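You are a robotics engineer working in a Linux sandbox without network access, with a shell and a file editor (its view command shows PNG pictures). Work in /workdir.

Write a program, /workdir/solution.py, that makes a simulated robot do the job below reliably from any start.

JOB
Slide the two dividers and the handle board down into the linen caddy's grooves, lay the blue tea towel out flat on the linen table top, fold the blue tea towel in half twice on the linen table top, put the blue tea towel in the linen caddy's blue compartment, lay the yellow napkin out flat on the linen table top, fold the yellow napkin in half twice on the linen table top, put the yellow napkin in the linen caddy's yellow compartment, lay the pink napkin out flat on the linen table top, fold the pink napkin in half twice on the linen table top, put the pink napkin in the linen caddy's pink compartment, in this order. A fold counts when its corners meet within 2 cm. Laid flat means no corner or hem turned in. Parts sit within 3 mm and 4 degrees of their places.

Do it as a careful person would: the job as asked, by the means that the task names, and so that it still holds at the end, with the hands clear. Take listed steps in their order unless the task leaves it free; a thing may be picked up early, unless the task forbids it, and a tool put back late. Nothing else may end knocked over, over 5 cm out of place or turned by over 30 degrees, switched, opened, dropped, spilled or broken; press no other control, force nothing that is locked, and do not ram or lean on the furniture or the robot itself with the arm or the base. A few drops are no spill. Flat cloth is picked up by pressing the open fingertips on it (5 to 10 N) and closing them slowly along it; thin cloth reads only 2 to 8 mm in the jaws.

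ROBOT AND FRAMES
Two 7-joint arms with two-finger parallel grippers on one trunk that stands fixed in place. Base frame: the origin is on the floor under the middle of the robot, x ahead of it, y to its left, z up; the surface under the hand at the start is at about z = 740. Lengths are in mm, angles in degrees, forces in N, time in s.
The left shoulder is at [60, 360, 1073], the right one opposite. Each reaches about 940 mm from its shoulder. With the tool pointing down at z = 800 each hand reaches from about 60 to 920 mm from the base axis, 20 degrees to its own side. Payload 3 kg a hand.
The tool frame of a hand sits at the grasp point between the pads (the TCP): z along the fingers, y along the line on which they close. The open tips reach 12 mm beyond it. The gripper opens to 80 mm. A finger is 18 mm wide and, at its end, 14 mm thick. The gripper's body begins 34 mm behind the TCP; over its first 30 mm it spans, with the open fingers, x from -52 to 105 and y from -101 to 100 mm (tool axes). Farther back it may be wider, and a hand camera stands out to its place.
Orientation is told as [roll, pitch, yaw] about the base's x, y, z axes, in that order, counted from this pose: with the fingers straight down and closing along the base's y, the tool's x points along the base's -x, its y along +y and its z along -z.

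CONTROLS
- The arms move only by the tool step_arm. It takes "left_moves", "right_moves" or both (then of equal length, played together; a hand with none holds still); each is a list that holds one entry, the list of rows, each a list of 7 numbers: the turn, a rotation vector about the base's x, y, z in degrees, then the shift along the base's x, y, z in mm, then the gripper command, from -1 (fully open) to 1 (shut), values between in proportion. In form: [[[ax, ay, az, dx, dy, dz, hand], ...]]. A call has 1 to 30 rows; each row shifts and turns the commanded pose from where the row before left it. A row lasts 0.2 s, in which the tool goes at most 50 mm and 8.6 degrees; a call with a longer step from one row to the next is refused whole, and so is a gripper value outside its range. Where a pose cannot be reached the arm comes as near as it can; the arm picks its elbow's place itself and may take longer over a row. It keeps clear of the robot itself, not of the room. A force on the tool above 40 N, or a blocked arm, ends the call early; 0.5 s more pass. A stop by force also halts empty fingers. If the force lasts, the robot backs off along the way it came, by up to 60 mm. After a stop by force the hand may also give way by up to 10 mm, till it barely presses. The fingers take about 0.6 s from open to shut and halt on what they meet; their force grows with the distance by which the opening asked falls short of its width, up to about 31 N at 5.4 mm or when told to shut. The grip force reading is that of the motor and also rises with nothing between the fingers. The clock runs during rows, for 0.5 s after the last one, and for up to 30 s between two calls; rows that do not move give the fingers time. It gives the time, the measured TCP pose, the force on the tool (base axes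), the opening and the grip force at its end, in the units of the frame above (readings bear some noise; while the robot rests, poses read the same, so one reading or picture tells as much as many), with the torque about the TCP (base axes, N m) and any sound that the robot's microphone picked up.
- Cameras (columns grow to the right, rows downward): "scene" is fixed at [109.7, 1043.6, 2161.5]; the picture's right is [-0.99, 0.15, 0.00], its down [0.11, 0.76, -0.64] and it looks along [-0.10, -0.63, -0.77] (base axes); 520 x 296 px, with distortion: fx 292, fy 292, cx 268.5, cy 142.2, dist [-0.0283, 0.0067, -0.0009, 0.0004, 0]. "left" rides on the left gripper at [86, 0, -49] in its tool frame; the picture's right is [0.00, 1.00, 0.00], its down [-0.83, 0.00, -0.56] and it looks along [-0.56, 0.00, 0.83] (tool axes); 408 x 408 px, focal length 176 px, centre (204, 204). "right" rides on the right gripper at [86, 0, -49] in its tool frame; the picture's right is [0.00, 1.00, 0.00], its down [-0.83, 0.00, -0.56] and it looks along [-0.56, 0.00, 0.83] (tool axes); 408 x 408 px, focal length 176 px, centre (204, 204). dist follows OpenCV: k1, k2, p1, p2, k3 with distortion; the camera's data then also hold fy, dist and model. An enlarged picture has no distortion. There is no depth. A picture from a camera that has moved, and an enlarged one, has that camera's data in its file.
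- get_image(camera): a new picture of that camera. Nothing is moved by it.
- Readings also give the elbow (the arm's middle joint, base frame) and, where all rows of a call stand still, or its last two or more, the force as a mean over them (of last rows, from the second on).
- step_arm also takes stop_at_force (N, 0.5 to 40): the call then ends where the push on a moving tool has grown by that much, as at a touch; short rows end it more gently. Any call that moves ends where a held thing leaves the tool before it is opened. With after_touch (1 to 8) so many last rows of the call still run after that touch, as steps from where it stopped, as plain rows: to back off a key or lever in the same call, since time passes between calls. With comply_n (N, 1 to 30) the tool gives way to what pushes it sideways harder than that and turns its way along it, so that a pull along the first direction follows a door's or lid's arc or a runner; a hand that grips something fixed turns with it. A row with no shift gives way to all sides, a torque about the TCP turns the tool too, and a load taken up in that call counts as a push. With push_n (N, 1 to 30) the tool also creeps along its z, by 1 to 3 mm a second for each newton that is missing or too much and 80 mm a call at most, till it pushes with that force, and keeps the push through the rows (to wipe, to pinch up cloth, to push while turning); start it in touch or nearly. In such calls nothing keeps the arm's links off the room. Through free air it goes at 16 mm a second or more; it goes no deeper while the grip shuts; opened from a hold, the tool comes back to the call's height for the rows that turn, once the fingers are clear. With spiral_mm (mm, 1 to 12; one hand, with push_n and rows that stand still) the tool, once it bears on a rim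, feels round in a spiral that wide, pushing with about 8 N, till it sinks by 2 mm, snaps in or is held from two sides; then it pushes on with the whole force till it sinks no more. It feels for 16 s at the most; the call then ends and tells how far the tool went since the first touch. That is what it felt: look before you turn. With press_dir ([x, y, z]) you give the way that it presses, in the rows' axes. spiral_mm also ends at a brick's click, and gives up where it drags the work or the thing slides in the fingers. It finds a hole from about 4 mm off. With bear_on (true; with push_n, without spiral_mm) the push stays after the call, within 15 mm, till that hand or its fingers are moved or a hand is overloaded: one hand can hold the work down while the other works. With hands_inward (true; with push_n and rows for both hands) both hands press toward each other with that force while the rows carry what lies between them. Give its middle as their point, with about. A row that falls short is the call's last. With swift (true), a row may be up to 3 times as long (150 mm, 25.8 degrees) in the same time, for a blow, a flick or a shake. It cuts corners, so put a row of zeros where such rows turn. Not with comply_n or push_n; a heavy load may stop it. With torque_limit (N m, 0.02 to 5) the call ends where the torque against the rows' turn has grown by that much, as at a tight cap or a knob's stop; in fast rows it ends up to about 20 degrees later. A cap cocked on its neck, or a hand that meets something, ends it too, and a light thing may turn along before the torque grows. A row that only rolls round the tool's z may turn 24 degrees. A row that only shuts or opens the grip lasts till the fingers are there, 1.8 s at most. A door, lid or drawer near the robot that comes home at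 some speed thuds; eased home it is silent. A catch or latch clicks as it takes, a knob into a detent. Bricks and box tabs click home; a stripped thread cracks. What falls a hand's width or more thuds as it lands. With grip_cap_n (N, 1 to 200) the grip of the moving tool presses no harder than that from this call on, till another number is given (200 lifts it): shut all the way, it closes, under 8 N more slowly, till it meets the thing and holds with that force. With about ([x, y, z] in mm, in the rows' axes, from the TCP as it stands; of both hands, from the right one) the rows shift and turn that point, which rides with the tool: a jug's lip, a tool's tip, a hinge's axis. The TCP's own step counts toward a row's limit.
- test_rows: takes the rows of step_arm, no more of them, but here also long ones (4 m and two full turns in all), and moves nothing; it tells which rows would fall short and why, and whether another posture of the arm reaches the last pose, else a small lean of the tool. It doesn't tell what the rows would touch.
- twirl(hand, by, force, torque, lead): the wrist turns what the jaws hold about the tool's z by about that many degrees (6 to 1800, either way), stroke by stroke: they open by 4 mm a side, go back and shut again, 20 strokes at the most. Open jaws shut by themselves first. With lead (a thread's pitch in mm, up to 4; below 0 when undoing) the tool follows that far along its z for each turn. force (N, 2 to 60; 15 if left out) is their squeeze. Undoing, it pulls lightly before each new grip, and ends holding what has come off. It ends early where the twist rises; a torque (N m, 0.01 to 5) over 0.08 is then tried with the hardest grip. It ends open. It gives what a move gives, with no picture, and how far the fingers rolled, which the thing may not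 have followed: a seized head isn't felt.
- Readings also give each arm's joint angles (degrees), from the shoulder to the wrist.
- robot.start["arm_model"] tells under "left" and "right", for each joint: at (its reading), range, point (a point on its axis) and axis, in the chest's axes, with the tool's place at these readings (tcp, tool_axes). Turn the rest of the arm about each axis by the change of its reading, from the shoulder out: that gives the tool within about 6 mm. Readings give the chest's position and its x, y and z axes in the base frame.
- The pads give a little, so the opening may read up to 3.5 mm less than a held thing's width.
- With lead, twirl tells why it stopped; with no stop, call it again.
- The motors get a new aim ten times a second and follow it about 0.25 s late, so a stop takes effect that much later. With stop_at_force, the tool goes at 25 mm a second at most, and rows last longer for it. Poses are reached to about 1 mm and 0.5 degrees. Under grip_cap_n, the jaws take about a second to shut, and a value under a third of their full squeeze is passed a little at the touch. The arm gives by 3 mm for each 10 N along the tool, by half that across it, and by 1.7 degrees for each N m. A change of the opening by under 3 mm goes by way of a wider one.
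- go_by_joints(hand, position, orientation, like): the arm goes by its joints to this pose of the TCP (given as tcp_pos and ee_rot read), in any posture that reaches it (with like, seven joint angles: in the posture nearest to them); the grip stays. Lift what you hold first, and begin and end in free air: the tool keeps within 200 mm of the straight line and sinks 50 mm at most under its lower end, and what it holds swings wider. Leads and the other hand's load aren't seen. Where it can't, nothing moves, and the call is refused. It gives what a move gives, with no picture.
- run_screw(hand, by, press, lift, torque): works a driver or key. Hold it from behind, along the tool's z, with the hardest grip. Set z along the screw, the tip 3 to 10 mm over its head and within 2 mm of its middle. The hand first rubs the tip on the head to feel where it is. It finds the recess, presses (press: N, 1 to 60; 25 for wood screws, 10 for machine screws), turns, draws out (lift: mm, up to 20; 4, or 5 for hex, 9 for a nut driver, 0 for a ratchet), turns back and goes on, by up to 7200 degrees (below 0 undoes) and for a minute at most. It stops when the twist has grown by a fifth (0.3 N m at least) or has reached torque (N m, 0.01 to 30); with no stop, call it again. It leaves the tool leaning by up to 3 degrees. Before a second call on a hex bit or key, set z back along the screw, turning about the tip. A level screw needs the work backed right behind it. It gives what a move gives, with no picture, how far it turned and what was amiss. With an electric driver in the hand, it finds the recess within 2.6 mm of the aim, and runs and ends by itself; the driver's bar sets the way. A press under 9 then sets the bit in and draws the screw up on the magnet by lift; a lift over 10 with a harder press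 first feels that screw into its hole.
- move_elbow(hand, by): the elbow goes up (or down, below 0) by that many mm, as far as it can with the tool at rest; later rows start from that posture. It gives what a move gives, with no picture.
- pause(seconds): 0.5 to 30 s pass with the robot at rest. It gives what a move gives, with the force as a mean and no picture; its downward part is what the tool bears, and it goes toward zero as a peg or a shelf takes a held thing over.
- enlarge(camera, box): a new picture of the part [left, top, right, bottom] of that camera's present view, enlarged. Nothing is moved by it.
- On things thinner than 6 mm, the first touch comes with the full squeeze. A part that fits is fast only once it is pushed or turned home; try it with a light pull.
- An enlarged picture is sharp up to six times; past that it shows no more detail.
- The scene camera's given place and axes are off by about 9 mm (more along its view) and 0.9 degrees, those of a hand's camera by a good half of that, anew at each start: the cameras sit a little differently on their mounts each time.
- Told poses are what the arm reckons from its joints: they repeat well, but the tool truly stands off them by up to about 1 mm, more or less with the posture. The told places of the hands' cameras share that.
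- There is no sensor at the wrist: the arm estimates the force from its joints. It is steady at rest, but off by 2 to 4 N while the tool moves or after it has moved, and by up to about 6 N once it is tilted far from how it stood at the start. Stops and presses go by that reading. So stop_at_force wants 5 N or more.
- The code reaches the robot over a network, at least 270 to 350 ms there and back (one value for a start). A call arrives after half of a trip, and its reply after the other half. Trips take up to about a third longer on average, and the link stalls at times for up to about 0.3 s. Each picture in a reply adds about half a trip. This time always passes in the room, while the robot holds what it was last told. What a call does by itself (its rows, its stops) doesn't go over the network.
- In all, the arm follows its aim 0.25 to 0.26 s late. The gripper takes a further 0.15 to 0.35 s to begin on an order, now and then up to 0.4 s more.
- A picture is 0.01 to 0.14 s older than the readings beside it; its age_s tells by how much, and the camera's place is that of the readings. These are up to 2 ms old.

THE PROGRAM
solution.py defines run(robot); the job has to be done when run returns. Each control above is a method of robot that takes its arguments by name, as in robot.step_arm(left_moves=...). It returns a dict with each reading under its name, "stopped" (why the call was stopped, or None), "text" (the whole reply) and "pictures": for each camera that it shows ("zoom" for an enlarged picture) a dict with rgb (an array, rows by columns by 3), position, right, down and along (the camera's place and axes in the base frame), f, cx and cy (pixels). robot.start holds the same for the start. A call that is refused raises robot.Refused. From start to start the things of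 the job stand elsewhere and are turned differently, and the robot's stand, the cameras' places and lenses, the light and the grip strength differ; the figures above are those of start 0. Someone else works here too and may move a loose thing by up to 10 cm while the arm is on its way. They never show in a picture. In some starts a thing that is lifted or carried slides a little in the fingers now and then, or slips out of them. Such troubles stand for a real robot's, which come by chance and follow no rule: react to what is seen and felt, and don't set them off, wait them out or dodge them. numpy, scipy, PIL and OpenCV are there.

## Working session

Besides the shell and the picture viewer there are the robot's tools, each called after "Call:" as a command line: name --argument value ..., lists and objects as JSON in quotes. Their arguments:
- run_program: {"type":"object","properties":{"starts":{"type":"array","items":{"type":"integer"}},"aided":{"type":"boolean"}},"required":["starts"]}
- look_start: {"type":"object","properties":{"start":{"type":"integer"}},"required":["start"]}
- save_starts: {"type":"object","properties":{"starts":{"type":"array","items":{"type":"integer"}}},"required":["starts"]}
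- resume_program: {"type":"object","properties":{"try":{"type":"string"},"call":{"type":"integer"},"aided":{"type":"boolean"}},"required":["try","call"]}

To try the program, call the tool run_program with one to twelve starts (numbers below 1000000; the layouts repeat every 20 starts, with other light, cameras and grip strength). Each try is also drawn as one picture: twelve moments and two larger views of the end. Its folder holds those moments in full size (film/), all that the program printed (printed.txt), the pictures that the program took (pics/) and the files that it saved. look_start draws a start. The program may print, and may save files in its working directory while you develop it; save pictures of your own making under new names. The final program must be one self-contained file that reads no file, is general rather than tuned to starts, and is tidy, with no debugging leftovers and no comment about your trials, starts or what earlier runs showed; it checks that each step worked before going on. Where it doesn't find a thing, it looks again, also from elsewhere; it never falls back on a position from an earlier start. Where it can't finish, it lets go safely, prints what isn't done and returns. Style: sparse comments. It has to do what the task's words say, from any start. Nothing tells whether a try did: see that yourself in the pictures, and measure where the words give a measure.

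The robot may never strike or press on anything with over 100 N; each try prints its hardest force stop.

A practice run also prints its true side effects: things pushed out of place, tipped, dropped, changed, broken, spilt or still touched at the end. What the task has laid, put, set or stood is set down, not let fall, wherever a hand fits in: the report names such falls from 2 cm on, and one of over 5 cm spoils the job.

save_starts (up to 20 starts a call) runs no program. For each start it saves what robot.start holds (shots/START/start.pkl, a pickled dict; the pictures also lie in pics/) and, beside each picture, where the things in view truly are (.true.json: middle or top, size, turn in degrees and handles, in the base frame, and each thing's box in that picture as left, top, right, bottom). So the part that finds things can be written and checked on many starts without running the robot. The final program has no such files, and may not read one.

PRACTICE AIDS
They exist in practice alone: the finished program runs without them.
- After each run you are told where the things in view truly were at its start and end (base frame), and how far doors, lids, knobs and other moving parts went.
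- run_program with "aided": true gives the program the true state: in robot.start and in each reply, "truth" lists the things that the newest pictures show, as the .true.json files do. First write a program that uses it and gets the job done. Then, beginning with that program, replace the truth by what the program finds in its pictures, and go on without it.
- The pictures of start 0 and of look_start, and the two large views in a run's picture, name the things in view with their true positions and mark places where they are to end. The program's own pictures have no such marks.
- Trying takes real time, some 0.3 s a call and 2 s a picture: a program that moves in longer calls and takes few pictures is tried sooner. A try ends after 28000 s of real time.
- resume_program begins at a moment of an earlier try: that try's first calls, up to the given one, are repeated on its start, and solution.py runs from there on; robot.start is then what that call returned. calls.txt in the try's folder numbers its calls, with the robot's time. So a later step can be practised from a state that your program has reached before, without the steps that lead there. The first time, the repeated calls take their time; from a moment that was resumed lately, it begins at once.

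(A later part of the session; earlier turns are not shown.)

Call:
run_program --starts '[240,241,242,244,245,248,250,253,255,249,251,258]' --aided true

```text
start 240: the program ran to its end; ended at 207 s after 94 calls; force stops 0; side effects: ln divider0 on the floor; ln divider1 on the floor; picture: runs/069_start240/film.png
truly, at the start (base frame, mm): caddy handle board middle [809.0, -18.0, 780.0], turned -91.0 degrees; white divider middle [733.0, -17.0, 765.0], turned -91.0 degrees; white divider middle [771.0, -17.0, 765.0], turned -91.0 degrees; blue tea towel middle [599.0, 7.0, 757.0], its own corners [[565.0, 61.0, 741.0], [482.0, -31.0, 741.0], [678.0, -35.0, 741.0], [622.0, 133.0, 741.0]], 40% lying open; linen table top top [724.0, -11.0, 740.0], turned -90.0 degrees; linen caddy's blue compartment top [676.0, -395.0, 748.0], turned -90.0 degrees; yellow napkin middle [493.0, 292.0, 757.0], its own corners [[410.0, 374.0, 744.0], [403.0, 260.0, 741.0], [506.0, 206.0, 741.0], [608.0, 329.0, 744.0]], 34% lying open; linen caddy's yellow compartment top [510.0, -395.0, 748.0], turned -90.0 degrees; pink napkin middle [718.0, 392.0, 756.0], its own corners [[726.0, 502.0, 741.0], [744.0, 440.0, 741.0], [769.0, 369.0, 751.0], [646.0, 418.0, 741.0]], 29% lying open; linen caddy's pink compartment top [842.0, -395.0, 748.0], turned -90.0 degrees; linen caddy middle [676.0, -395.0, 779.0], turned -90.0 degrees; slotted holder middle [771.0, -17.0, 748.0], turned -91.0 degrees
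truly, at the end (base frame, mm): caddy handle board middle [426.0, -389.0, 783.0], turned -91.0 degrees; white divider middle [401.0, -704.0, 20.0], turned -89.0 degrees; white divider middle [387.0, -723.0, 20.0], turned -90.0 degrees; blue tea towel middle [599.0, 7.0, 757.0], its own corners [[565.0, 61.0, 741.0], [482.0, -31.0, 741.0], [678.0, -35.0, 741.0], [622.0, 133.0, 741.0]], 40% lying open; linen table top top [724.0, -11.0, 740.0], turned -90.0 degrees; linen caddy's blue compartment top [675.0, -392.0, 748.0], turned -91.0 degrees; yellow napkin middle [493.0, 292.0, 757.0], its own corners [[410.0, 374.0, 744.0], [403.0, 260.0, 741.0], [506.0, 206.0, 741.0], [608.0, 329.0, 744.0]], 34% lying open; linen caddy's yellow compartment top [509.0, -390.0, 748.0], turned -91.0 degrees; pink napkin middle [718.0, 392.0, 756.0], its own corners [[726.0, 502.0, 741.0], [744.0, 440.0, 741.0], [769.0, 369.0, 751.0], [646.0, 418.0, 741.0]], 29% lying open; linen caddy's pink compartment top [841.0, -394.0, 748.0], turned -91.0 degrees; linen caddy middle [675.0, -392.0, 779.0], turned -91.0 degrees

start 241: the program ran to its end; ended at 159 s after 67 calls; force stops 0; side effects: ln divider0 on the floor; ln divider1 on the floor; picture: runs/069_start241/film.png
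truly, at the start (base frame, mm): caddy handle board middle [721.0, -40.0, 780.0], turned -77.0 degrees; white divider middle [646.0, -56.0, 765.0], turned -77.0 degrees; white divider middle [684.0, -48.0, 765.0], turned -77.0 degrees; blue tea towel middle [499.0, 57.0, 756.0], its own corners [[465.0, 111.0, 741.0], [382.0, 19.0, 741.0], [577.0, 15.0, 741.0], [522.0, 183.0, 741.0]], 40% lying open; linen table top top [624.0, 39.0, 740.0], turned -90.0 degrees; linen caddy's blue compartment top [576.0, -345.0, 748.0], turned -90.0 degrees; yellow napkin middle [414.0, 425.0, 755.0], its own corners [[342.0, 514.0, 741.0], [320.0, 363.0, 741.0], [446.0, 358.0, 744.0], [522.0, 471.0, 743.0]], 36% lying open; linen caddy's yellow compartment top [410.0, -345.0, 748.0], turned -90.0 degrees; pink napkin middle [687.0, 336.0, 755.0], its own corners [[675.0, 449.0, 741.0], [702.0, 384.0, 741.0], [739.0, 240.0, 741.0], [637.0, 363.0, 741.0]], 31% lying open; linen caddy's pink compartment top [742.0, -345.0, 748.0], turned -90.0 degrees; slotted holder middle [684.0, -48.0, 748.0], turned -77.0 degrees; linen caddy middle [576.0, -345.0, 779.0], turned -90.0 degrees; caddy leaflet middle [868.0, 100.0, 873.0], turned -90.0 degrees
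truly, at the end (base frame, mm): caddy handle board middle [327.0, -344.0, 783.0], turned -90.0 degrees; white divider middle [369.0, -674.0, 3.0], turned -89.0 degrees; white divider middle [399.0, -645.0, 20.0], turned -90.0 degrees; blue tea towel middle [499.0, 57.0, 756.0], its own corners [[465.0, 111.0, 741.0], [382.0, 19.0, 741.0], [578.0, 15.0, 741.0], [522.0, 183.0, 741.0]], 40% lying open; linen table top top [624.0, 39.0, 740.0], turned -90.0 degrees; linen caddy's blue compartment top [576.0, -344.0, 748.0], turned -90.0 degrees; yellow napkin middle [414.0, 425.0, 755.0], its own corners [[342.0, 514.0, 741.0], [320.0, 363.0, 741.0], [446.0, 358.0, 744.0], [522.0, 471.0, 743.0]], 36% lying open; linen caddy's yellow compartment top [410.0, -344.0, 748.0], turned -90.0 degrees; pink napkin middle [687.0, 336.0, 755.0], its own corners [[675.0, 449.0, 741.0], [702.0, 384.0, 741.0], [739.0, 240.0, 741.0], [637.0, 363.0, 741.0]], 31% lying open; linen caddy's pink compartment top [742.0, -344.0, 748.0], turned -90.0 degrees; linen caddy middle [576.0, -344.0, 779.0], turned -90.0 degrees

start 242: the program ran to its end; ended at 192 s after 91 calls; force stops 0; side effects: ln divider0 on the floor; ln divider1 on the floor; picture: runs/069_start242/film.png
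truly, at the start (base frame, mm): caddy handle board middle [761.0, -163.0, 780.0], turned -87.0 degrees; white divider middle [685.0, -167.0, 765.0], turned -87.0 degrees; white divider middle [723.0, -165.0, 765.0], turned -87.0 degrees; blue tea towel middle [550.0, -43.0, 756.0], its own corners [[515.0, 11.0, 741.0], [432.0, -81.0, 741.0], [628.0, -85.0, 741.0], [572.0, 83.0, 741.0]], 40% lying open; linen table top top [674.0, -61.0, 740.0], turned -90.0 degrees; linen caddy's blue compartment top [626.0, -445.0, 748.0], turned -90.0 degrees; yellow napkin middle [472.0, 366.0, 758.0], its own corners [[394.0, 448.0, 756.0], [367.0, 343.0, 741.0], [467.0, 282.0, 742.0], [596.0, 399.0, 744.0]], 34% lying open; linen caddy's yellow compartment top [460.0, -445.0, 748.0], turned -90.0 degrees; pink napkin middle [706.0, 339.0, 756.0], its own corners [[730.0, 448.0, 741.0], [712.0, 367.0, 742.0], [751.0, 246.0, 742.0], [647.0, 366.0, 741.0]], 29% lying open; linen caddy's pink compartment top [792.0, -445.0, 748.0], turned -90.0 degrees; linen caddy middle [626.0, -445.0, 779.0], turned -90.0 degrees; slotted holder middle [723.0, -165.0, 748.0], turned -87.0 degrees
truly, at the end (base frame, mm): caddy handle board middle [377.0, -444.0, 783.0], turned -90.0 degrees; white divider middle [417.0, -753.0, 3.0], turned -82.0 degrees; white divider middle [316.0, -824.0, 3.0], turned 80.0 degrees; blue tea towel middle [550.0, -43.0, 756.0], its own corners [[515.0, 11.0, 741.0], [432.0, -81.0, 741.0], [628.0, -85.0, 741.0], [572.0, 83.0, 741.0]], 41% lying open; linen table top top [674.0, -61.0, 740.0], turned -90.0 degrees; linen caddy's blue compartment top [626.0, -445.0, 748.0], turned -90.0 degrees; yellow napkin middle [472.0, 366.0, 758.0], its own corners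 [[394.0, 448.0, 756.0], [367.0, 343.0, 741.0], [467.0, 282.0, 742.0], [596.0, 399.0, 744.0]], 34% lying open; linen caddy's yellow compartment top [460.0, -445.0, 748.0], turned -90.0 degrees; pink napkin middle [706.0, 339.0, 756.0], its own corners [[730.0, 448.0, 741.0], [712.0, 367.0, 742.0], [751.0, 246.0, 742.0], [647.0, 366.0, 741.0]], 29% lying open; linen caddy's pink compartment top [792.0, -445.0, 748.0], turned -90.0 degrees; linen caddy middle [626.0, -445.0, 779.0], turned -90.0 degrees

start 244: the program ran to its end; ended at 299 s after 145 calls; force stops 0; side effects: ln divider0 on the floor; ln divider1 on the floor; picture: runs/069_start244/film.png
truly, at the start (base frame, mm): caddy handle board middle [771.0, -183.0, 780.0], turned -86.0 degrees; white divider middle [695.0, -188.0, 765.0], turned -86.0 degrees; white divider middle [733.0, -186.0, 765.0], turned -86.0 degrees; blue tea towel middle [550.0, -93.0, 756.0], its own corners [[515.0, -39.0, 741.0], [432.0, -131.0, 741.0], [628.0, -135.0, 741.0], [572.0, 33.0, 741.0]], 41% lying open; linen table top top [674.0, -111.0, 740.0], turned -90.0 degrees; linen caddy's blue compartment top [626.0, -495.0, 748.0], turned -90.0 degrees; yellow napkin middle [477.0, 221.0, 757.0], its own corners [[418.0, 308.0, 741.0], [379.0, 180.0, 741.0], [504.0, 148.0, 741.0], [598.0, 246.0, 741.0]], 31% lying open; linen caddy's yellow compartment top [460.0, -495.0, 748.0], turned -90.0 degrees; pink napkin middle [741.0, 259.0, 757.0], its own corners [[762.0, 385.0, 769.0], [744.0, 314.0, 741.0], [786.0, 149.0, 741.0], [654.0, 245.0, 741.0]], 32% lying open; linen caddy's pink compartment top [792.0, -495.0, 748.0], turned -90.0 degrees; caddy leaflet middle [919.0, -52.0, 873.0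], turned -91.0 degrees; linen caddy middle [626.0, -495.0, 779.0], turned -90.0 degrees; slotted holder middle [733.0, -186.0, 748.0], turned -86.0 degrees
truly, at the end (base frame, mm): caddy handle board middle [378.0, -497.0, 783.0], turned 90.0 degrees; white divider middle [372.0, -809.0, 3.0], turned -90.0 degrees; white divider middle [394.0, -799.0, 9.0], turned -81.0 degrees; blue tea towel middle [455.0, -52.0, 757.0], its own corners [[480.0, -16.0, 741.0], [354.0, -1.0, 741.0], [442.0, -93.0, 742.0], [620.0, -7.0, 741.0]], 33% lying open; linen table top top [674.0, -111.0, 740.0], turned -90.0 degrees; linen caddy's blue compartment top [627.0, -496.0, 748.0], turned -90.0 degrees; yellow napkin middle [477.0, 221.0, 757.0], its own corners [[418.0, 308.0, 741.0], [379.0, 180.0, 741.0], [504.0, 148.0, 741.0], [598.0, 246.0, 741.0]], 31% lying open; linen caddy's yellow compartment top [461.0, -496.0, 748.0], turned -90.0 degrees; pink napkin middle [741.0, 259.0, 757.0], its own corners [[762.0, 385.0, 769.0], [744.0, 314.0, 741.0], [786.0, 149.0, 741.0], [654.0, 245.0, 741.0]], 32% lying open; linen caddy's pink compartment top [793.0, -495.0, 748.0], turned -90.0 degrees; linen caddy middle [627.0, -496.0, 779.0], turned -90.0 degrees; slotted holder middle [484.0, -157.0, 748.0], turned -118.0 degrees

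start 245: the program ran to its end; ended at 156 s after 74 calls; force stops 0; side effects: ln divider0 on the floor; ln divider1 on the floor; picture: runs/069_start245/film.png
truly, at the start (base frame, mm): caddy handle board middle [824.0, -4.0, 780.0], turned -82.0 degrees; white divider middle [749.0, -14.0, 765.0], turned -82.0 degrees; white divider middle [786.0, -9.0, 765.0], turned -82.0 degrees; blue tea towel middle [600.0, 106.0, 756.0], its own corners [[565.0, 161.0, 741.0], [482.0, 69.0, 741.0], [678.0, 64.0, 741.0], [622.0, 233.0, 741.0]], 41% lying open; linen table top top [724.0, 89.0, 740.0], turned -90.0 degrees; linen caddy's blue compartment top [676.0, -295.0, 748.0], turned -90.0 degrees; yellow napkin middle [511.0, 472.0, 757.0], its own corners [[441.0, 556.0, 744.0], [425.0, 431.0, 741.0], [554.0, 401.0, 741.0], [628.0, 495.0, 741.0]], 29% lying open; linen caddy's yellow compartment top [510.0, -295.0, 748.0], turned -90.0 degrees; pink napkin middle [765.0, 453.0, 756.0], its own corners [[762.0, 580.0, 741.0], [782.0, 491.0, 741.0], [805.0, 321.0, 741.0], [706.0, 458.0, 744.0]], 39% lying open; linen caddy's pink compartment top [842.0, -295.0, 748.0], turned -90.0 degrees; linen caddy middle [676.0, -295.0, 779.0], turned -90.0 degrees; slotted holder middle [786.0, -9.0, 748.0], turned -82.0 degrees
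truly, at the end (base frame, mm): caddy handle board middle [427.0, -294.0, 783.0], turned -90.0 degrees; white divider middle [346.0, -601.0, 3.0], turned -87.0 degrees; white divider middle [401.0, -598.0, 20.0], turned -91.0 degrees; blue tea towel middle [600.0, 106.0, 756.0], its own corners [[565.0, 161.0, 741.0], [482.0, 69.0, 741.0], [678.0, 64.0, 741.0], [622.0, 233.0, 741.0]], 41% lying open; linen table top top [724.0, 89.0, 740.0], turned -90.0 degrees; linen caddy's blue compartment top [676.0, -295.0, 748.0], turned -90.0 degrees; yellow napkin middle [511.0, 472.0, 757.0], its own corners [[441.0, 556.0, 744.0], [425.0, 431.0, 741.0], [554.0, 401.0, 741.0], [628.0, 495.0, 741.0]], 29% lying open; linen caddy's yellow compartment top [510.0, -295.0, 748.0], turned -90.0 degrees; pink napkin middle [765.0, 453.0, 756.0], its own corners [[762.0, 580.0, 741.0], [782.0, 491.0, 741.0], [805.0, 321.0, 741.0], [706.0, 458.0, 744.0]], 39% lying open; linen caddy's pink compartment top [842.0, -295.0, 748.0], turned -90.0 degrees; linen caddy middle [676.0, -295.0, 779.0], turned -90.0 degrees

start 248: the program ran to its end; ended at 347 s after 169 calls; force stops 1, the hardest at 40 N; side effects: ln divider0 on the floor; ln divider1 on the floor; picture: runs/069_start248/film.png
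truly, at the start (base frame, mm): caddy handle board middle [787.0, -100.0, 780.0], turned -89.0 degrees; white divider middle [711.0, -101.0, 765.0], turned -89.0 degrees; white divider middle [749.0, -100.0, 765.0], turned -89.0 degrees; blue tea towel middle [550.0, 7.0, 756.0], its own corners [[515.0, 61.0, 741.0], [432.0, -31.0, 741.0], [628.0, -35.0, 741.0], [572.0, 133.0, 741.0]], 41% lying open; linen table top top [674.0, -11.0, 740.0], turned -90.0 degrees; linen caddy's blue compartment top [626.0, -395.0, 748.0], turned -90.0 degrees; yellow napkin middle [453.0, 332.0, 758.0], its own corners [[382.0, 415.0, 743.0], [359.0, 297.0, 741.0], [455.0, 259.0, 744.0], [570.0, 369.0, 745.0]], 34% lying open; linen caddy's yellow compartment top [460.0, -395.0, 748.0], turned -90.0 degrees; pink napkin middle [717.0, 392.0, 757.0], its own corners [[744.0, 501.0, 749.0], [724.0, 430.0, 741.0], [716.0, 244.0, 741.0], [649.0, 431.0, 741.0]], 36% lying open; linen caddy's pink compartment top [792.0, -395.0, 748.0], turned -90.0 degrees; caddy leaflet middle [923.0, 51.0, 873.0], turned -90.0 degrees; linen caddy middle [626.0, -395.0, 779.0], turned -90.0 degrees; slotted holder middle [749.0, -100.0, 748.0], turned -89.0 degrees
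truly, at the end (base frame, mm): caddy handle board middle [502.0, -170.0, 743.0], turned 169.0 degrees; white divider middle [376.0, -698.0, 3.0], turned -87.0 degrees; white divider middle [391.0, -713.0, 26.0], turned -88.0 degrees; blue tea towel middle [526.0, 13.0, 757.0], its own corners [[513.0, 61.0, 741.0], [423.0, -25.0, 741.0], [550.0, -22.0, 741.0], [583.0, 139.0, 741.0]], 28% lying open; linen table top top [674.0, -11.0, 740.0], turned -90.0 degrees; linen caddy's blue compartment top [626.0, -394.0, 748.0], turned -90.0 degrees; yellow napkin middle [453.0, 332.0, 758.0], its own corners [[382.0, 415.0, 743.0], [359.0, 297.0, 741.0], [455.0, 259.0, 744.0], [570.0, 369.0, 745.0]], 34% lying open; linen caddy's yellow compartment top [460.0, -394.0, 748.0], turned -90.0 degrees; pink napkin middle [717.0, 392.0, 757.0], its own corners [[744.0, 501.0, 749.0], [724.0, 430.0, 741.0], [716.0, 244.0, 741.0], [649.0, 431.0, 741.0]], 36% lying open; linen caddy's pink compartment top [792.0, -395.0, 748.0], turned -90.0 degrees; linen caddy middle [626.0, -394.0, 779.0], turned -90.0 degrees

start 250: the program ran to its end; ended at 241 s after 112 calls; force stops 0; side effects: ln divider0 on the floor; ln divider1 on the floor; picture: runs/069_start250/film.png
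truly, at the start (base frame, mm): caddy handle board middle [865.0, -122.0, 780.0], turned -88.0 degrees; white divider middle [789.0, -124.0, 765.0], turned -88.0 degrees; white divider middle [827.0, -123.0, 765.0], turned -88.0 degrees; blue tea towel middle [650.0, 7.0, 756.0], its own corners [[615.0, 61.0, 741.0], [532.0, -31.0, 741.0], [728.0, -35.0, 741.0], [672.0, 133.0, 741.0]], 41% lying open; linen table top top [774.0, -11.0, 740.0], turned -90.0 degrees; linen caddy's blue compartment top [726.0, -395.0, 748.0], turned -90.0 degrees; yellow napkin middle [543.0, 402.0, 755.0], its own corners [[449.0, 478.0, 742.0], [440.0, 372.0, 741.0], [555.0, 316.0, 741.0], [667.0, 415.0, 746.0]], 36% lying open; linen caddy's yellow compartment top [560.0, -395.0, 748.0], turned -90.0 degrees; pink napkin middle [783.0, 343.0, 756.0], its own corners [[772.0, 457.0, 742.0], [792.0, 372.0, 741.0], [817.0, 223.0, 741.0], [707.0, 372.0, 741.0]], 36% lying open; linen caddy's pink compartment top [892.0, -395.0, 748.0], turned -90.0 degrees; linen caddy middle [726.0, -395.0, 779.0], turned -90.0 degrees
truly, at the end (base frame, mm): caddy handle board middle [478.0, -395.0, 783.0], turned -90.0 degrees; white divider middle [419.0, -697.0, 3.0], turned -90.0 degrees; white divider middle [407.0, -701.0, 9.0], turned -96.0 degrees; blue tea towel middle [650.0, 7.0, 756.0], its own corners [[615.0, 61.0, 741.0], [532.0, -31.0, 741.0], [728.0, -35.0, 741.0], [672.0, 133.0, 741.0]], 41% lying open; linen table top top [774.0, -11.0, 740.0], turned -90.0 degrees; linen caddy's blue compartment top [727.0, -395.0, 748.0], turned -90.0 degrees; yellow napkin middle [543.0, 402.0, 755.0], its own corners [[449.0, 478.0, 742.0], [440.0, 372.0, 741.0], [555.0, 316.0, 741.0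], [667.0, 415.0, 746.0]], 36% lying open; linen caddy's yellow compartment top [561.0, -395.0, 748.0], turned -90.0 degrees; pink napkin middle [783.0, 343.0, 756.0], its own corners [[772.0, 457.0, 742.0], [792.0, 372.0, 741.0], [817.0, 223.0, 741.0], [707.0, 372.0, 741.0]], 36% lying open; linen caddy's pink compartment top [893.0, -395.0, 748.0], turned -90.0 degrees; linen caddy middle [727.0, -395.0, 779.0], turned -90.0 degrees

start 253: the program ran to its end; ended at 342 s after 159 calls; force stops 0; side effects: ln divider0 on the floor; ln divider1 on the floor; picture: runs/069_start253/film.png
truly, at the start (base frame, mm): caddy handle board middle [785.0, 74.0, 780.0], turned -90.0 degrees; white divider middle [709.0, 74.0, 765.0], turned -90.0 degrees; white divider middle [747.0, 74.0, 765.0], turned -90.0 degrees; blue tea towel middle [550.0, 156.0, 756.0], its own corners [[515.0, 211.0, 741.0], [432.0, 119.0, 741.0], [628.0, 114.0, 741.0], [572.0, 283.0, 741.0]], 41% lying open; linen caddy's blue compartment top [626.0, -245.0, 748.0], turned -90.0 degrees; yellow napkin middle [474.0, 441.0, 760.0], its own corners [[392.0, 515.0, 744.0], [398.0, 393.0, 741.0], [482.0, 357.0, 741.0], [597.0, 485.0, 743.0]], 33% lying open; linen caddy's yellow compartment top [460.0, -245.0, 748.0], turned -90.0 degrees; pink napkin middle [727.0, 468.0, 753.0], its own corners [[732.0, 581.0, 741.0], [745.0, 518.0, 741.0], [721.0, 311.0, 741.0], [661.0, 522.0, 741.0]], 43% lying open; linen caddy's pink compartment top [792.0, -245.0, 748.0], turned -90.0 degrees
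truly, at the end (base frame, mm): caddy handle board middle [377.0, -272.0, 802.0], turned -90.0 degrees; white divider middle [369.0, -550.0, 3.0], turned -90.0 degrees; white divider middle [321.0, -547.0, 3.0], turned -89.0 degrees; blue tea towel middle [534.0, 161.0, 759.0], its own corners [[515.0, 211.0, 741.0], [430.0, 120.0, 741.0], [566.0, 127.0, 742.0], [572.0, 283.0, 741.0]], 29% lying open; linen table top top [674.0, 139.0, 740.0], turned -90.0 degrees; linen caddy's blue compartment top [626.0, -245.0, 748.0], turned -90.0 degrees; yellow napkin middle [474.0, 441.0, 760.0], its own corners [[392.0, 515.0, 744.0], [398.0, 393.0, 741.0], [482.0, 357.0, 741.0], [597.0, 485.0, 743.0]], 33% lying open; linen caddy's yellow compartment top [460.0, -245.0, 748.0], turned -90.0 degrees; pink napkin middle [727.0, 468.0, 753.0], its own corners [[732.0, 581.0, 741.0], [745.0, 518.0, 741.0], [721.0, 311.0, 741.0], [661.0, 522.0, 741.0]], 43% lying open; linen caddy's pink compartment top [792.0, -245.0, 748.0], turned -90.0 degrees; linen caddy middle [626.0, -245.0, 779.0], turned -90.0 degrees

start 255: the program ran to its end; ended at 306 s after 120 calls; force stops 0; side effects: ln divider0 on the floor; ln divider1 on the floor; picture: runs/069_start255/film.png
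truly, at the start (base frame, mm): caddy handle board middle [720.0, -61.0, 780.0], turned -102.0 degrees; white divider middle [645.0, -46.0, 765.0], turned -102.0 degrees; white divider middle [683.0, -53.0, 765.0], turned -102.0 degrees; blue tea towel middle [500.0, 7.0, 756.0], its own corners [[465.0, 61.0, 741.0], [382.0, -31.0, 741.0], [578.0, -35.0, 741.0], [522.0, 133.0, 741.0]], 41% lying open; linen table top top [624.0, -11.0, 740.0], turned -90.0 degrees; linen caddy's blue compartment top [576.0, -395.0, 748.0], turned -90.0 degrees; yellow napkin middle [412.0, 362.0, 758.0], its own corners [[324.0, 442.0, 748.0], [313.0, 318.0, 741.0], [448.0, 287.0, 743.0], [525.0, 413.0, 742.0]], 33% lying open; linen caddy's yellow compartment top [410.0, -395.0, 748.0], turned -90.0 degrees; pink napkin middle [631.0, 362.0, 754.0], its own corners [[635.0, 485.0, 741.0], [650.0, 412.0, 741.0], [630.0, 211.0, 744.0], [554.0, 392.0, 741.0]], 41% lying open; linen caddy's pink compartment top [742.0, -395.0, 748.0], turned -90.0 degrees; slotted holder middle [683.0, -53.0, 748.0], turned -102.0 degrees; linen caddy middle [576.0, -395.0, 779.0], turned -90.0 degrees; caddy leaflet middle [868.0, 50.0, 873.0], turned -90.0 degrees
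truly, at the end (base frame, mm): caddy handle board middle [326.0, -394.0, 783.0], turned -90.0 degrees; white divider middle [378.0, -711.0, 3.0], turned -90.0 degrees; white divider middle [676.0, -696.0, 3.0], turned -93.0 degrees; blue tea towel middle [500.0, 7.0, 756.0], its own corners [[465.0, 61.0, 741.0], [382.0, -31.0, 741.0], [578.0, -35.0, 741.0], [522.0, 133.0, 741.0]], 41% lying open; linen table top top [624.0, -11.0, 740.0], turned -90.0 degrees; linen caddy's blue compartment top [576.0, -394.0, 748.0], turned -90.0 degrees; yellow napkin middle [412.0, 362.0, 758.0], its own corners [[324.0, 442.0, 748.0], [313.0, 318.0, 741.0], [448.0, 287.0, 743.0], [525.0, 413.0, 742.0]], 33% lying open; linen caddy's yellow compartment top [410.0, -394.0, 748.0], turned -90.0 degrees; pink napkin middle [631.0, 362.0, 754.0], its own corners [[635.0, 485.0, 741.0], [650.0, 412.0, 741.0], [630.0, 211.0, 744.0], [554.0, 392.0, 741.0]], 41% lying open; linen caddy's pink compartment top [742.0, -394.0, 748.0], turned -90.0 degrees; linen caddy middle [576.0, -394.0, 779.0], turned -90.0 degrees

start 249: the program ran to its end; ended at 341 s after 185 calls; force stops 1, the hardest at 40 N; side effects: ln divider0 on the floor; picture: runs/069_start249/film.png
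truly, at the start (base frame, mm): caddy handle board middle [671.0, 31.0, 780.0], turned -88.0 degrees; white divider middle [595.0, 29.0, 765.0], turned -88.0 degrees; white divider middle [633.0, 30.0, 765.0], turned -88.0 degrees; blue tea towel middle [450.0, 156.0, 756.0], its own corners [[415.0, 211.0, 741.0], [332.0, 119.0, 741.0], [528.0, 114.0, 741.0], [472.0, 283.0, 741.0]], 41% lying open; linen table top top [574.0, 139.0, 740.0], turned -90.0 degrees; linen caddy's blue compartment top [526.0, -245.0, 748.0], turned -90.0 degrees; yellow napkin middle [358.0, 530.0, 757.0], its own corners [[260.0, 586.0, 741.0], [297.0, 460.0, 741.0], [402.0, 467.0, 741.0], [465.0, 592.0, 746.0]], 32% lying open; linen caddy's yellow compartment top [360.0, -245.0, 748.0], turned -90.0 degrees; pink napkin middle [623.0, 498.0, 756.0], its own corners [[675.0, 605.0, 753.0], [643.0, 554.0, 741.0], [635.0, 372.0, 741.0], [568.0, 532.0, 741.0]], 29% lying open; linen caddy's pink compartment top [692.0, -245.0, 748.0], turned -90.0 degrees; linen caddy middle [526.0, -245.0, 779.0], turned -90.0 degrees; slotted holder middle [633.0, 30.0, 748.0], turned -88.0 degrees
truly, at the end (base frame, mm): caddy handle board middle [541.0, 0.0, 780.0], turned -86.0 degrees; white divider middle [425.0, -577.0, 3.0], turned -97.0 degrees; white divider middle [499.0, 2.0, 760.0], turned -84.0 degrees; blue tea towel middle [413.0, 153.0, 756.0], its own corners [[411.0, 211.0, 741.0], [299.0, 168.0, 741.0], [431.0, 94.0, 741.0], [536.0, 267.0, 741.0]], 41% lying open; linen table top top [574.0, 139.0, 740.0], turned -90.0 degrees; linen caddy's blue compartment top [526.0, -246.0, 748.0], turned -90.0 degrees; yellow napkin middle [358.0, 530.0, 757.0], its own corners [[260.0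, 586.0, 741.0], [297.0, 460.0, 741.0], [402.0, 467.0, 741.0], [465.0, 592.0, 746.0]], 32% lying open; linen caddy's yellow compartment top [360.0, -246.0, 748.0], turned -90.0 degrees; pink napkin middle [623.0, 498.0, 756.0], its own corners [[675.0, 605.0, 753.0], [643.0, 554.0, 741.0], [635.0, 372.0, 741.0], [568.0, 532.0, 741.0]], 29% lying open; linen caddy's pink compartment top [692.0, -246.0, 748.0], turned -90.0 degrees; linen caddy middle [526.0, -246.0, 779.0], turned -90.0 degrees

start 251: the program ran to its end; ended at 336 s after 181 calls; force stops 0; side effects: ln divider0 on the floor; picture: runs/069_start251/film.png
truly, at the start (base frame, mm): caddy handle board middle [824.0, -167.0, 780.0], turned -83.0 degrees; white divider middle [748.0, -177.0, 765.0], turned -83.0 degrees; white divider middle [786.0, -172.0, 765.0], turned -83.0 degrees; blue tea towel middle [600.0, -43.0, 756.0], its own corners [[565.0, 11.0, 741.0], [482.0, -81.0, 741.0], [678.0, -85.0, 741.0], [622.0, 83.0, 741.0]], 41% lying open; linen table top top [724.0, -61.0, 740.0], turned -90.0 degrees; linen caddy's blue compartment top [676.0, -445.0, 748.0], turned -90.0 degrees; yellow napkin middle [510.0, 347.0, 758.0], its own corners [[436.0, 432.0, 747.0], [405.0, 340.0, 741.0], [504.0, 261.0, 741.0], [630.0, 394.0, 745.0]], 38% lying open; linen caddy's yellow compartment top [510.0, -445.0, 748.0], turned -90.0 degrees; pink napkin middle [790.0, 322.0, 755.0], its own corners [[774.0, 421.0, 741.0], [797.0, 353.0, 741.0], [842.0, 283.0, 746.0], [744.0, 318.0, 741.0]], 27% lying open; linen caddy's pink compartment top [842.0, -445.0, 748.0], turned -90.0 degrees; linen caddy middle [676.0, -445.0, 779.0], turned -90.0 degrees; slotted holder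 middle [786.0, -172.0, 748.0], turned -83.0 degrees
truly, at the end (base frame, mm): caddy handle board middle [828.0, -168.0, 780.0], turned -83.0 degrees; white divider middle [359.0, -745.0, 3.0], turned -87.0 degrees; white divider middle [704.0, -177.0, 746.0], turned -91.0 degrees; blue tea towel middle [598.0, -44.0, 755.0], its own corners [[565.0, 11.0, 741.0], [481.0, -81.0, 741.0], [666.0, -89.0, 741.0], [622.0, 83.0, 741.0]], 40% lying open; linen table top top [724.0, -61.0, 740.0], turned -90.0 degrees; linen caddy's blue compartment top [676.0, -445.0, 748.0], turned -90.0 degrees; yellow napkin middle [510.0, 347.0, 758.0], its own corners [[436.0, 432.0, 747.0], [405.0, 340.0, 741.0], [504.0, 261.0, 741.0], [630.0, 394.0, 745.0]], 38% lying open; linen caddy's yellow compartment top [510.0, -445.0, 748.0], turned -90.0 degrees; pink napkin middle [790.0, 322.0, 755.0], its own corners [[774.0, 421.0, 741.0], [797.0, 353.0, 741.0], [842.0, 283.0, 746.0], [744.0, 318.0, 741.0]], 27% lying open; linen caddy's pink compartment top [842.0, -445.0, 748.0], turned -90.0 degrees; linen caddy middle [676.0, -445.0, 779.0], turned -90.0 degrees

start 258: the program ran to its end; ended at 358 s after 179 calls; force stops 0; side effects: none; picture: runs/069_start258/film.png
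truly, at the start (base frame, mm): caddy handle board middle [768.0, 90.0, 780.0], turned -94.0 degrees; white divider middle [693.0, 95.0, 765.0], turned -94.0 degrees; white divider middle [730.0, 93.0, 765.0], turned -94.0 degrees; blue tea towel middle [549.0, 157.0, 756.0], its own corners [[515.0, 211.0, 741.0], [432.0, 119.0, 741.0], [628.0, 115.0, 741.0], [572.0, 283.0, 741.0]], 41% lying open; linen table top top [674.0, 139.0, 740.0], turned -90.0 degrees; linen caddy's blue compartment top [626.0, -245.0, 748.0], turned -90.0 degrees; yellow napkin middle [460.0, 501.0, 756.0], its own corners [[370.0, 579.0, 745.0], [357.0, 465.0, 741.0], [484.0, 418.0, 750.0], [582.0, 534.0, 747.0]], 34% lying open; linen caddy's yellow compartment top [460.0, -245.0, 748.0], turned -90.0 degrees; pink napkin middle [710.0, 506.0, 756.0], its own corners [[682.0, 604.0, 749.0], [719.0, 546.0, 741.0], [745.0, 449.0, 741.0], [673.0, 540.0, 741.0]], 27% lying open; linen caddy's pink compartment top [792.0, -245.0, 748.0], turned -90.0 degrees; linen caddy middle [626.0, -245.0, 779.0], turned -90.0 degrees; slotted holder middle [730.0, 93.0, 748.0], turned -94.0 degrees
truly, at the end (base frame, mm): caddy handle board middle [770.0, 90.0, 780.0], turned -94.0 degrees; white divider middle [526.0, 79.0, 745.0], turned -89.0 degrees; white divider middle [731.0, 92.0, 765.0], turned -94.0 degrees; blue tea towel middle [469.0, 190.0, 751.0], its own corners [[456.0, 241.0, 741.0], [349.0, 184.0, 741.0], [507.0, 133.0, 741.0], [602.0, 293.0, 741.0]], 41% lying open; linen table top top [674.0, 139.0, 740.0], turned -90.0 degrees; linen caddy's blue compartment top [626.0, -245.0, 748.0], turned -90.0 degrees; yellow napkin middle [460.0, 501.0, 756.0], its own corners [[370.0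, 579.0, 745.0], [357.0, 465.0, 741.0], [484.0, 418.0, 750.0], [582.0, 534.0, 747.0]], 34% lying open; linen caddy's yellow compartment top [460.0, -245.0, 748.0], turned -90.0 degrees; pink napkin middle [710.0, 506.0, 756.0], its own corners [[682.0, 604.0, 749.0], [719.0, 546.0, 741.0], [745.0, 449.0, 741.0], [673.0, 540.0, 741.0]], 27% lying open; linen caddy's pink compartment top [792.0, -245.0, 748.0], turned -90.0 degrees; linen caddy middle [626.0, -245.0, 779.0], turned -90.0 degrees
```

```bash
cd /workdir; for s in 244 248 253 255 249 251 258; do echo == $s; grep -v REACH runs/069_start$s/log.txt | cut -c7-215 | sed 's/\.0//g; s/  */ /g'; done
```

```text
== 244
 0] layout 4
 60] find [ 769. -178. 765. 94. 0. 0.] true [([774, -177, 780], -86, 10)] []
 79] DROPPED
 88] find [ 803. -176. 760. -89. -1. -47.] true [([817, -175, 766], -90, 46)] []
 88] rescue handle board [ 803. -176. 760. -89. -1. -47.]
 88] drag
 107] rescued None
 116] find [ 805. -176. 758. -88. 2. -45.] true [([820, -175, 763], -90, 52)] []
 116] rescue handle board [ 805. -176. 758. -88. 2. -45.]
 116] drag
 134] rescued None
 144] find [ 616. -173. 745. -88. 1. -86.] true [([631, -172, 743], -89, 90)] []
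 144] rescue handle board [ 616. -173. 745. -88. 1. -86.]
 166] rescued None
 177] find [ 642. -170. 744. 95. -2. 88.] true [([657, -170, 743], -86, 90)] []
 177] rescue handle board [ 642. -170. 744. 95. -2. 88.]
 217] handed 75
 228] rescued None
 238] find [ 504. -250. 761. -0. 0. -3.] true [([503, -248, 775], 0, 0)] []
 299] seated handle board
 299] END
== 248
 0] layout 8
 61] find [788. -95. 765. 90. 0. 0.] true [([792, -97, 780], -89, 10)] []
 81] DROPPED
 90] find [768. -99. 760. -89. 1. 93.] true [([754, -95, 760], -90, 90)] []
 90] rescue handle board [768. -99. 760. -89. 1. 93.]
 90] drag
 108] rescued None
 116] find [ 612. -85. 762. -102. 1. 89.] true [([599, -81, 760], -102, 90)] []
 116] rescue handle board [ 612. -85. 762. -102. 1. 89.]
 154] handed 55
 167] rescued ('right', np.float64(71.89999999999998))
 221] find [ 369. -326. 789. 87. -11. 6.] true [([379, -339, 805], -90, 11)] []
 221] rescue handle board [ 369. -326. 789. 87. -11. 6.]
 249] rescued ('right', np.float64(64.39999999999998))
 249] NOT IN [80.1, 5.2]
 257] NOT IN [80.1, 5.2]
 266] NOT IN [80.1, 5.2]
 274] NOT IN [80.1, 5.2]
 301] find [ 490. -174. 746. -4. -0. 90.] true [([490, -191, 743], 177, 90)] []
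 301] rescue handle board [ 490. -174. 746. -4. -0. 90.]
 301] drag
 312] STOP stopped in row 3 (right hand): the force on the tool passed its limit at 40 N (the reading ['right_moves', 'push_n'] [([419.2, 329.7, 1079.7], [0, -0.6, 0.7]), ([491.7, -169.8, 757.3], [1.5, -1.5,
 314] rescued None
 323] find [ 490. -172. 747. -4. -1. 90.] true [([491, -190, 743], 177, 90)] []
 323] rescue handle board [ 490. -172. 747. -4. -1. 90.]
 323] drag
 337] rescued None
 346] find [ 506. -153. 746. 168. -0. -91.] true [([502, -170, 743], 169, 90)] []
 346] FAILED too long
 346] END
== 253
 0] layout 13
 69] find [782. 77. 765. 90. 0. 0.] true [([788, 77, 780], -90, 10)] []
 91] DROPPED
 108] find [752. 76. 766. 81. -3. -97.] true [([739, 81, 760], -100, 90)] []
 108] rescue handle board [752. 76. 766. 81. -3. -97.]
 126] rescued None
 138] find [768. 76. 768. -88. 1. 99.] true [([756, 79, 760], -88, 90)] []
 138] rescue handle board [768. 76. 768. -88. 1. 99.]
 158] rescued None
 169] find [ 779. 77. 768. 87. -2. -104.] true [([767, 79, 760], -93, 90)] []
 169] rescue handle board [ 779. 77. 768. 87. -2. -104.]
 169] drag
 181] rescued None
 191] find [ 772. 75. 767. 86. -3. -101.] true [([759, 80, 760], -94, 90)] []
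 191] rescue handle board [ 772. 75. 767. 86. -3. -101.]
 191] drag
 208] rescued None
 217] find [620. 58. 767. 61. -3. -92.] true [([609, 70, 760], -118, 90)] []
 217] rescue handle board [620. 58. 767. 61. -3. -92.]
 250] handed 55
 265] rescued ('left', np.float64(68.60000000000002))
 320] find [ 392. -258. 764. 91. 3. -36.] true [([377, -272, 802], -90, 9)] []
 320] rescue handle board [ 392. -258. 764. 91. 3. -36.]
 320] drag
 320] rescued None
 330] find [ 393. -259. 765. -89. 0. 31.] true [([377, -272, 802], -90, 9)] []
 330] rescue handle board [ 393. -259. 765. -89. 0. 31.]
 330] drag
 330] rescued None
 341] find [ 393. -260. 769. 90. -1. -31.] true [([377, -272, 802], -90, 9)] []
 341] FAILED too long
 341] END
== 255
 0] layout 15
 71] find [721. -51. 765. 79. 0. 0.] true [([726, -56, 780], -102, 10)] []
 91] DROPPED
 101] find [716. -51. 770. 80. 0. -9.] true [([717, -49, 780], -101, 11)] []
 152] NOT IN [80, 5.6]
 199] NOT IN [80, 5.5]
 245] NOT IN [80, 5.5]
 306] seated handle board
 306] END
== 249
 0] layout 9
 45] find [632. 30. 765. -89. 0. 0.] true [([425, -577, 3], -97, 90), ([632, 30, 765], -88, 0)] []
 68] find [632. 30. 765. 91. 0. 0.] true [([425, -577, 3], -97, 90), ([632, 30, 765], -88, 0)] []
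 90] DROPPED
 99] find [ 641. 35. 762. 91. -2. -103.] true [([425, -577, 3], -97, 90), ([643, 33, 760], -89, 90)] []
 99] rescue far divider [ 641. 35. 762. 91. -2. -103.]
 99] drag
 116] rescued None
 124] find [474. 11. 766. -90. -0. -91.] true [([425, -577, 3], -97, 90), ([475, 9, 760], -90, 90)] []
 124] rescue far divider [474. 11. 766. -90. -0. -91.]
 144] rescued None
 153] find [479. 10. 765. -88. -1. 90.] true [([425, -577, 3], -97, 90), ([481, 7, 760], -87, 90)] []
 153] rescue far divider [479. 10. 765. -88. -1. 90.]
 175] rescued None
 187] find [482. 12. 764. -89. 0. -92.] true [([425, -577, 3], -97, 90), ([483, 9, 760], -89, 90)] []
 187] rescue far divider [482. 12. 764. -89. 0. -92.]
 209] rescued None
 219] find [500. 6. 765. -87. 0. 0.] true [([425, -577, 3], -97, 90), ([487, 7, 760], -86, 90)] []
 247] find [497. 4. 764. -84. -1. 91.] true [([425, -577, 3], -97, 90), ([498, 2, 760], -83, 90)] []
 247] rescue far divider [497. 4. 764. -84. -1. 91.]
 264] rescued None
 276] find [498. 6. 763. 96. -1. -84.] true [([425, -577, 3], -97, 90), ([499, 3, 760], -84, 90)] []
 276] rescue far divider [498. 6. 763. 96. -1. -84.]
 289] STOP stopped in row 12 (right hand): the force on the tool passed its limit at 40 N (the readin ['right_moves'] [([420.3, 419.1, 1080.2], [-0.7, 0.6, 0.5]), ([509.9, -46.9, 831.2], [1.1, -0.1, 5.6])]
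 297] rescued None
 308] find [ 498. -1. 765. 96. -1. -105.] true [([425, -577, 3], -97, 90), ([499, 2, 760], -84, 90)] []
 308] rescue far divider [ 498. -1. 765. 96. -1. -105.]
 330] rescued None
 341] find [498. 2. 765. 95. -0. 91.] true [([425, -577, 3], -97, 90), ([499, 2, 760], -84, 90)] []
 341] FAILED too long
 341] END
== 251
 0] layout 11
 47] find [ 785. -169. 765. 97. 0. 0.] true [([359, -745, 3], -87, 90), ([785, -172, 765], -83, 0)] []
 66] DROPPED
 75] find [ 804. -168. 773. 98. -1. -47.] true [([359, -745, 3], -87, 90), ([801, -168, 760], -83, 90)] []
 75] rescue far divider [ 804. -168. 773. 98. -1. -47.]
 75] drag
 93] rescued None
 101] find [ 722. -176. 766. -83. 1. -56.] true [([359, -745, 3], -87, 90), ([725, -176, 756], -83, 50)] []
 101] rescue far divider [ 722. -176. 766. -83. 1. -56.]
 124] rescued None
 136] find [ 722. -179. 766. -82. 2. -61.] true [([359, -745, 3], -87, 90), ([725, -176, 756], -83, 50)] []
 136] rescue far divider [ 722. -179. 766. -82. 2. -61.]
 158] rescued None
 169] find [ 708. -176. 765. 97. 0. 0.] true [([359, -745, 3], -87, 90), ([725, -176, 756], -83, 50)] []
 193] find [ 698. -182. 758. 90. -0. 71.] true [([359, -745, 3], -87, 90), ([701, -178, 746], -90, 85)] []
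 193] rescue far divider [ 698. -182. 758. 90. -0. 71.]
 209] rescued None
 220] find [ 698. -179. 757. -90. -1. -71.] true [([359, -745, 3], -87, 90), ([701, -178, 746], -90, 85)] []
 220] rescue far divider [ 698. -179. 757. -90. -1. -71.]
 240] rescued None
 252] find [ 701. -178. 756. -90. 0. -73.] true [([359, -745, 3], -87, 90), ([704, -177, 746], -91, 85)] []
 252] rescue far divider [ 701. -178. 756. -90. 0. -73.]
 274] rescued None
 283] find [ 684. -182. 765. -90. 0. 0.] true [([359, -745, 3], -87, 90), ([704, -177, 746], -91, 85)] []
 308] find [ 701. -177. 756. -90. 0. 109.] true [([359, -745, 3], -87, 90), ([704, -177, 746], -91, 85)] []
 308] rescue far divider [ 701. -177. 756. -90. 0. 109.]
 324] rescued None
 335] find [ 702. -177. 752. 90. -1. 74.] true [([359, -745, 3], -87, 90), ([704, -177, 746], -91, 85)] []
 335] FAILED too long
 335] END
== 258
 0] layout 18
 36] find [688. 97. 765. -93. 0. 0.] true [([693, 95, 765], -94, 0), ([730, 93, 765], -94, 0)] []
 56] DROPPED
 66] find [713. 86. 784. 87. -1. 89.] true [([709, 95, 760], -94, 90), ([733, 92, 765], -94, 10)] []
 66] rescue near divider [713. 86. 784. 87. -1. 89.]
 66] drag
 85] rescued None
 94] find [656. 95. 753. -93. 2. 108.] true [([660, 95, 752], -94, 68), ([730, 92, 765], -94, 0)] []
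 94] rescue near divider [656. 95. 753. -93. 2. 108.]
 115] rescued None
 126] find [656. 94. 754. -94. 2. 110.] true [([660, 95, 752], -95, 68), ([730, 92, 765], -94, 0)] []
 126] rescue near divider [656. 94. 754. -94. 2. 110.]
 149] rescued None
 160] find [655. 96. 750. -93. 1. -99.] true [([659, 95, 747], -94, 86), ([731, 92, 765], -94, 0)] []
 160] rescue near divider [655. 96. 750. -93. 1. -99.]
 160] drag
 177] rescued None
 187] find [519. 80. 748. 83. -1. -74.] true [([522, 82, 745], -98, 92), ([731, 92, 765], -94, 0)] []
 187] rescue near divider [519. 80. 748. 83. -1. -74.]
 206] rescued None
 217] find [528. 71. 765. -95. 0. 0.] true [([516, 81, 746], -96, 90), ([731, 92, 765], -94, 0)] []
 250] find [ 513. 79. 750. 85. -3. -102.] true [([516, 81, 746], -96, 90), ([731, 92, 765], -94, 0)] []
 250] rescue near divider [ 513. 79. 750. 85. -3. -102.]
 268] rescued None
 286] find [521. 76. 745. -99. 2. -85.] true [([525, 81, 745], -100, 90), ([731, 92, 765], -94, 0)] []
 286] rescue near divider [521. 76. 745. -99. 2. -85.]
 308] rescued None
 320] find [538. 75. 747. -95. 1. -99.] true [([542, 78, 745], -96, 90), ([731, 92, 765], -94, 0)] []
 320] rescue near divider [538. 75. 747. -95. 1. -99.]
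 343] rescued None
 357] find [523. 78. 747. -88. 1. 105.] true [([526, 79, 745], -89, 90), ([731, 92, 765], -94, 0)] []
 357] FAILED too long
 357] END
```

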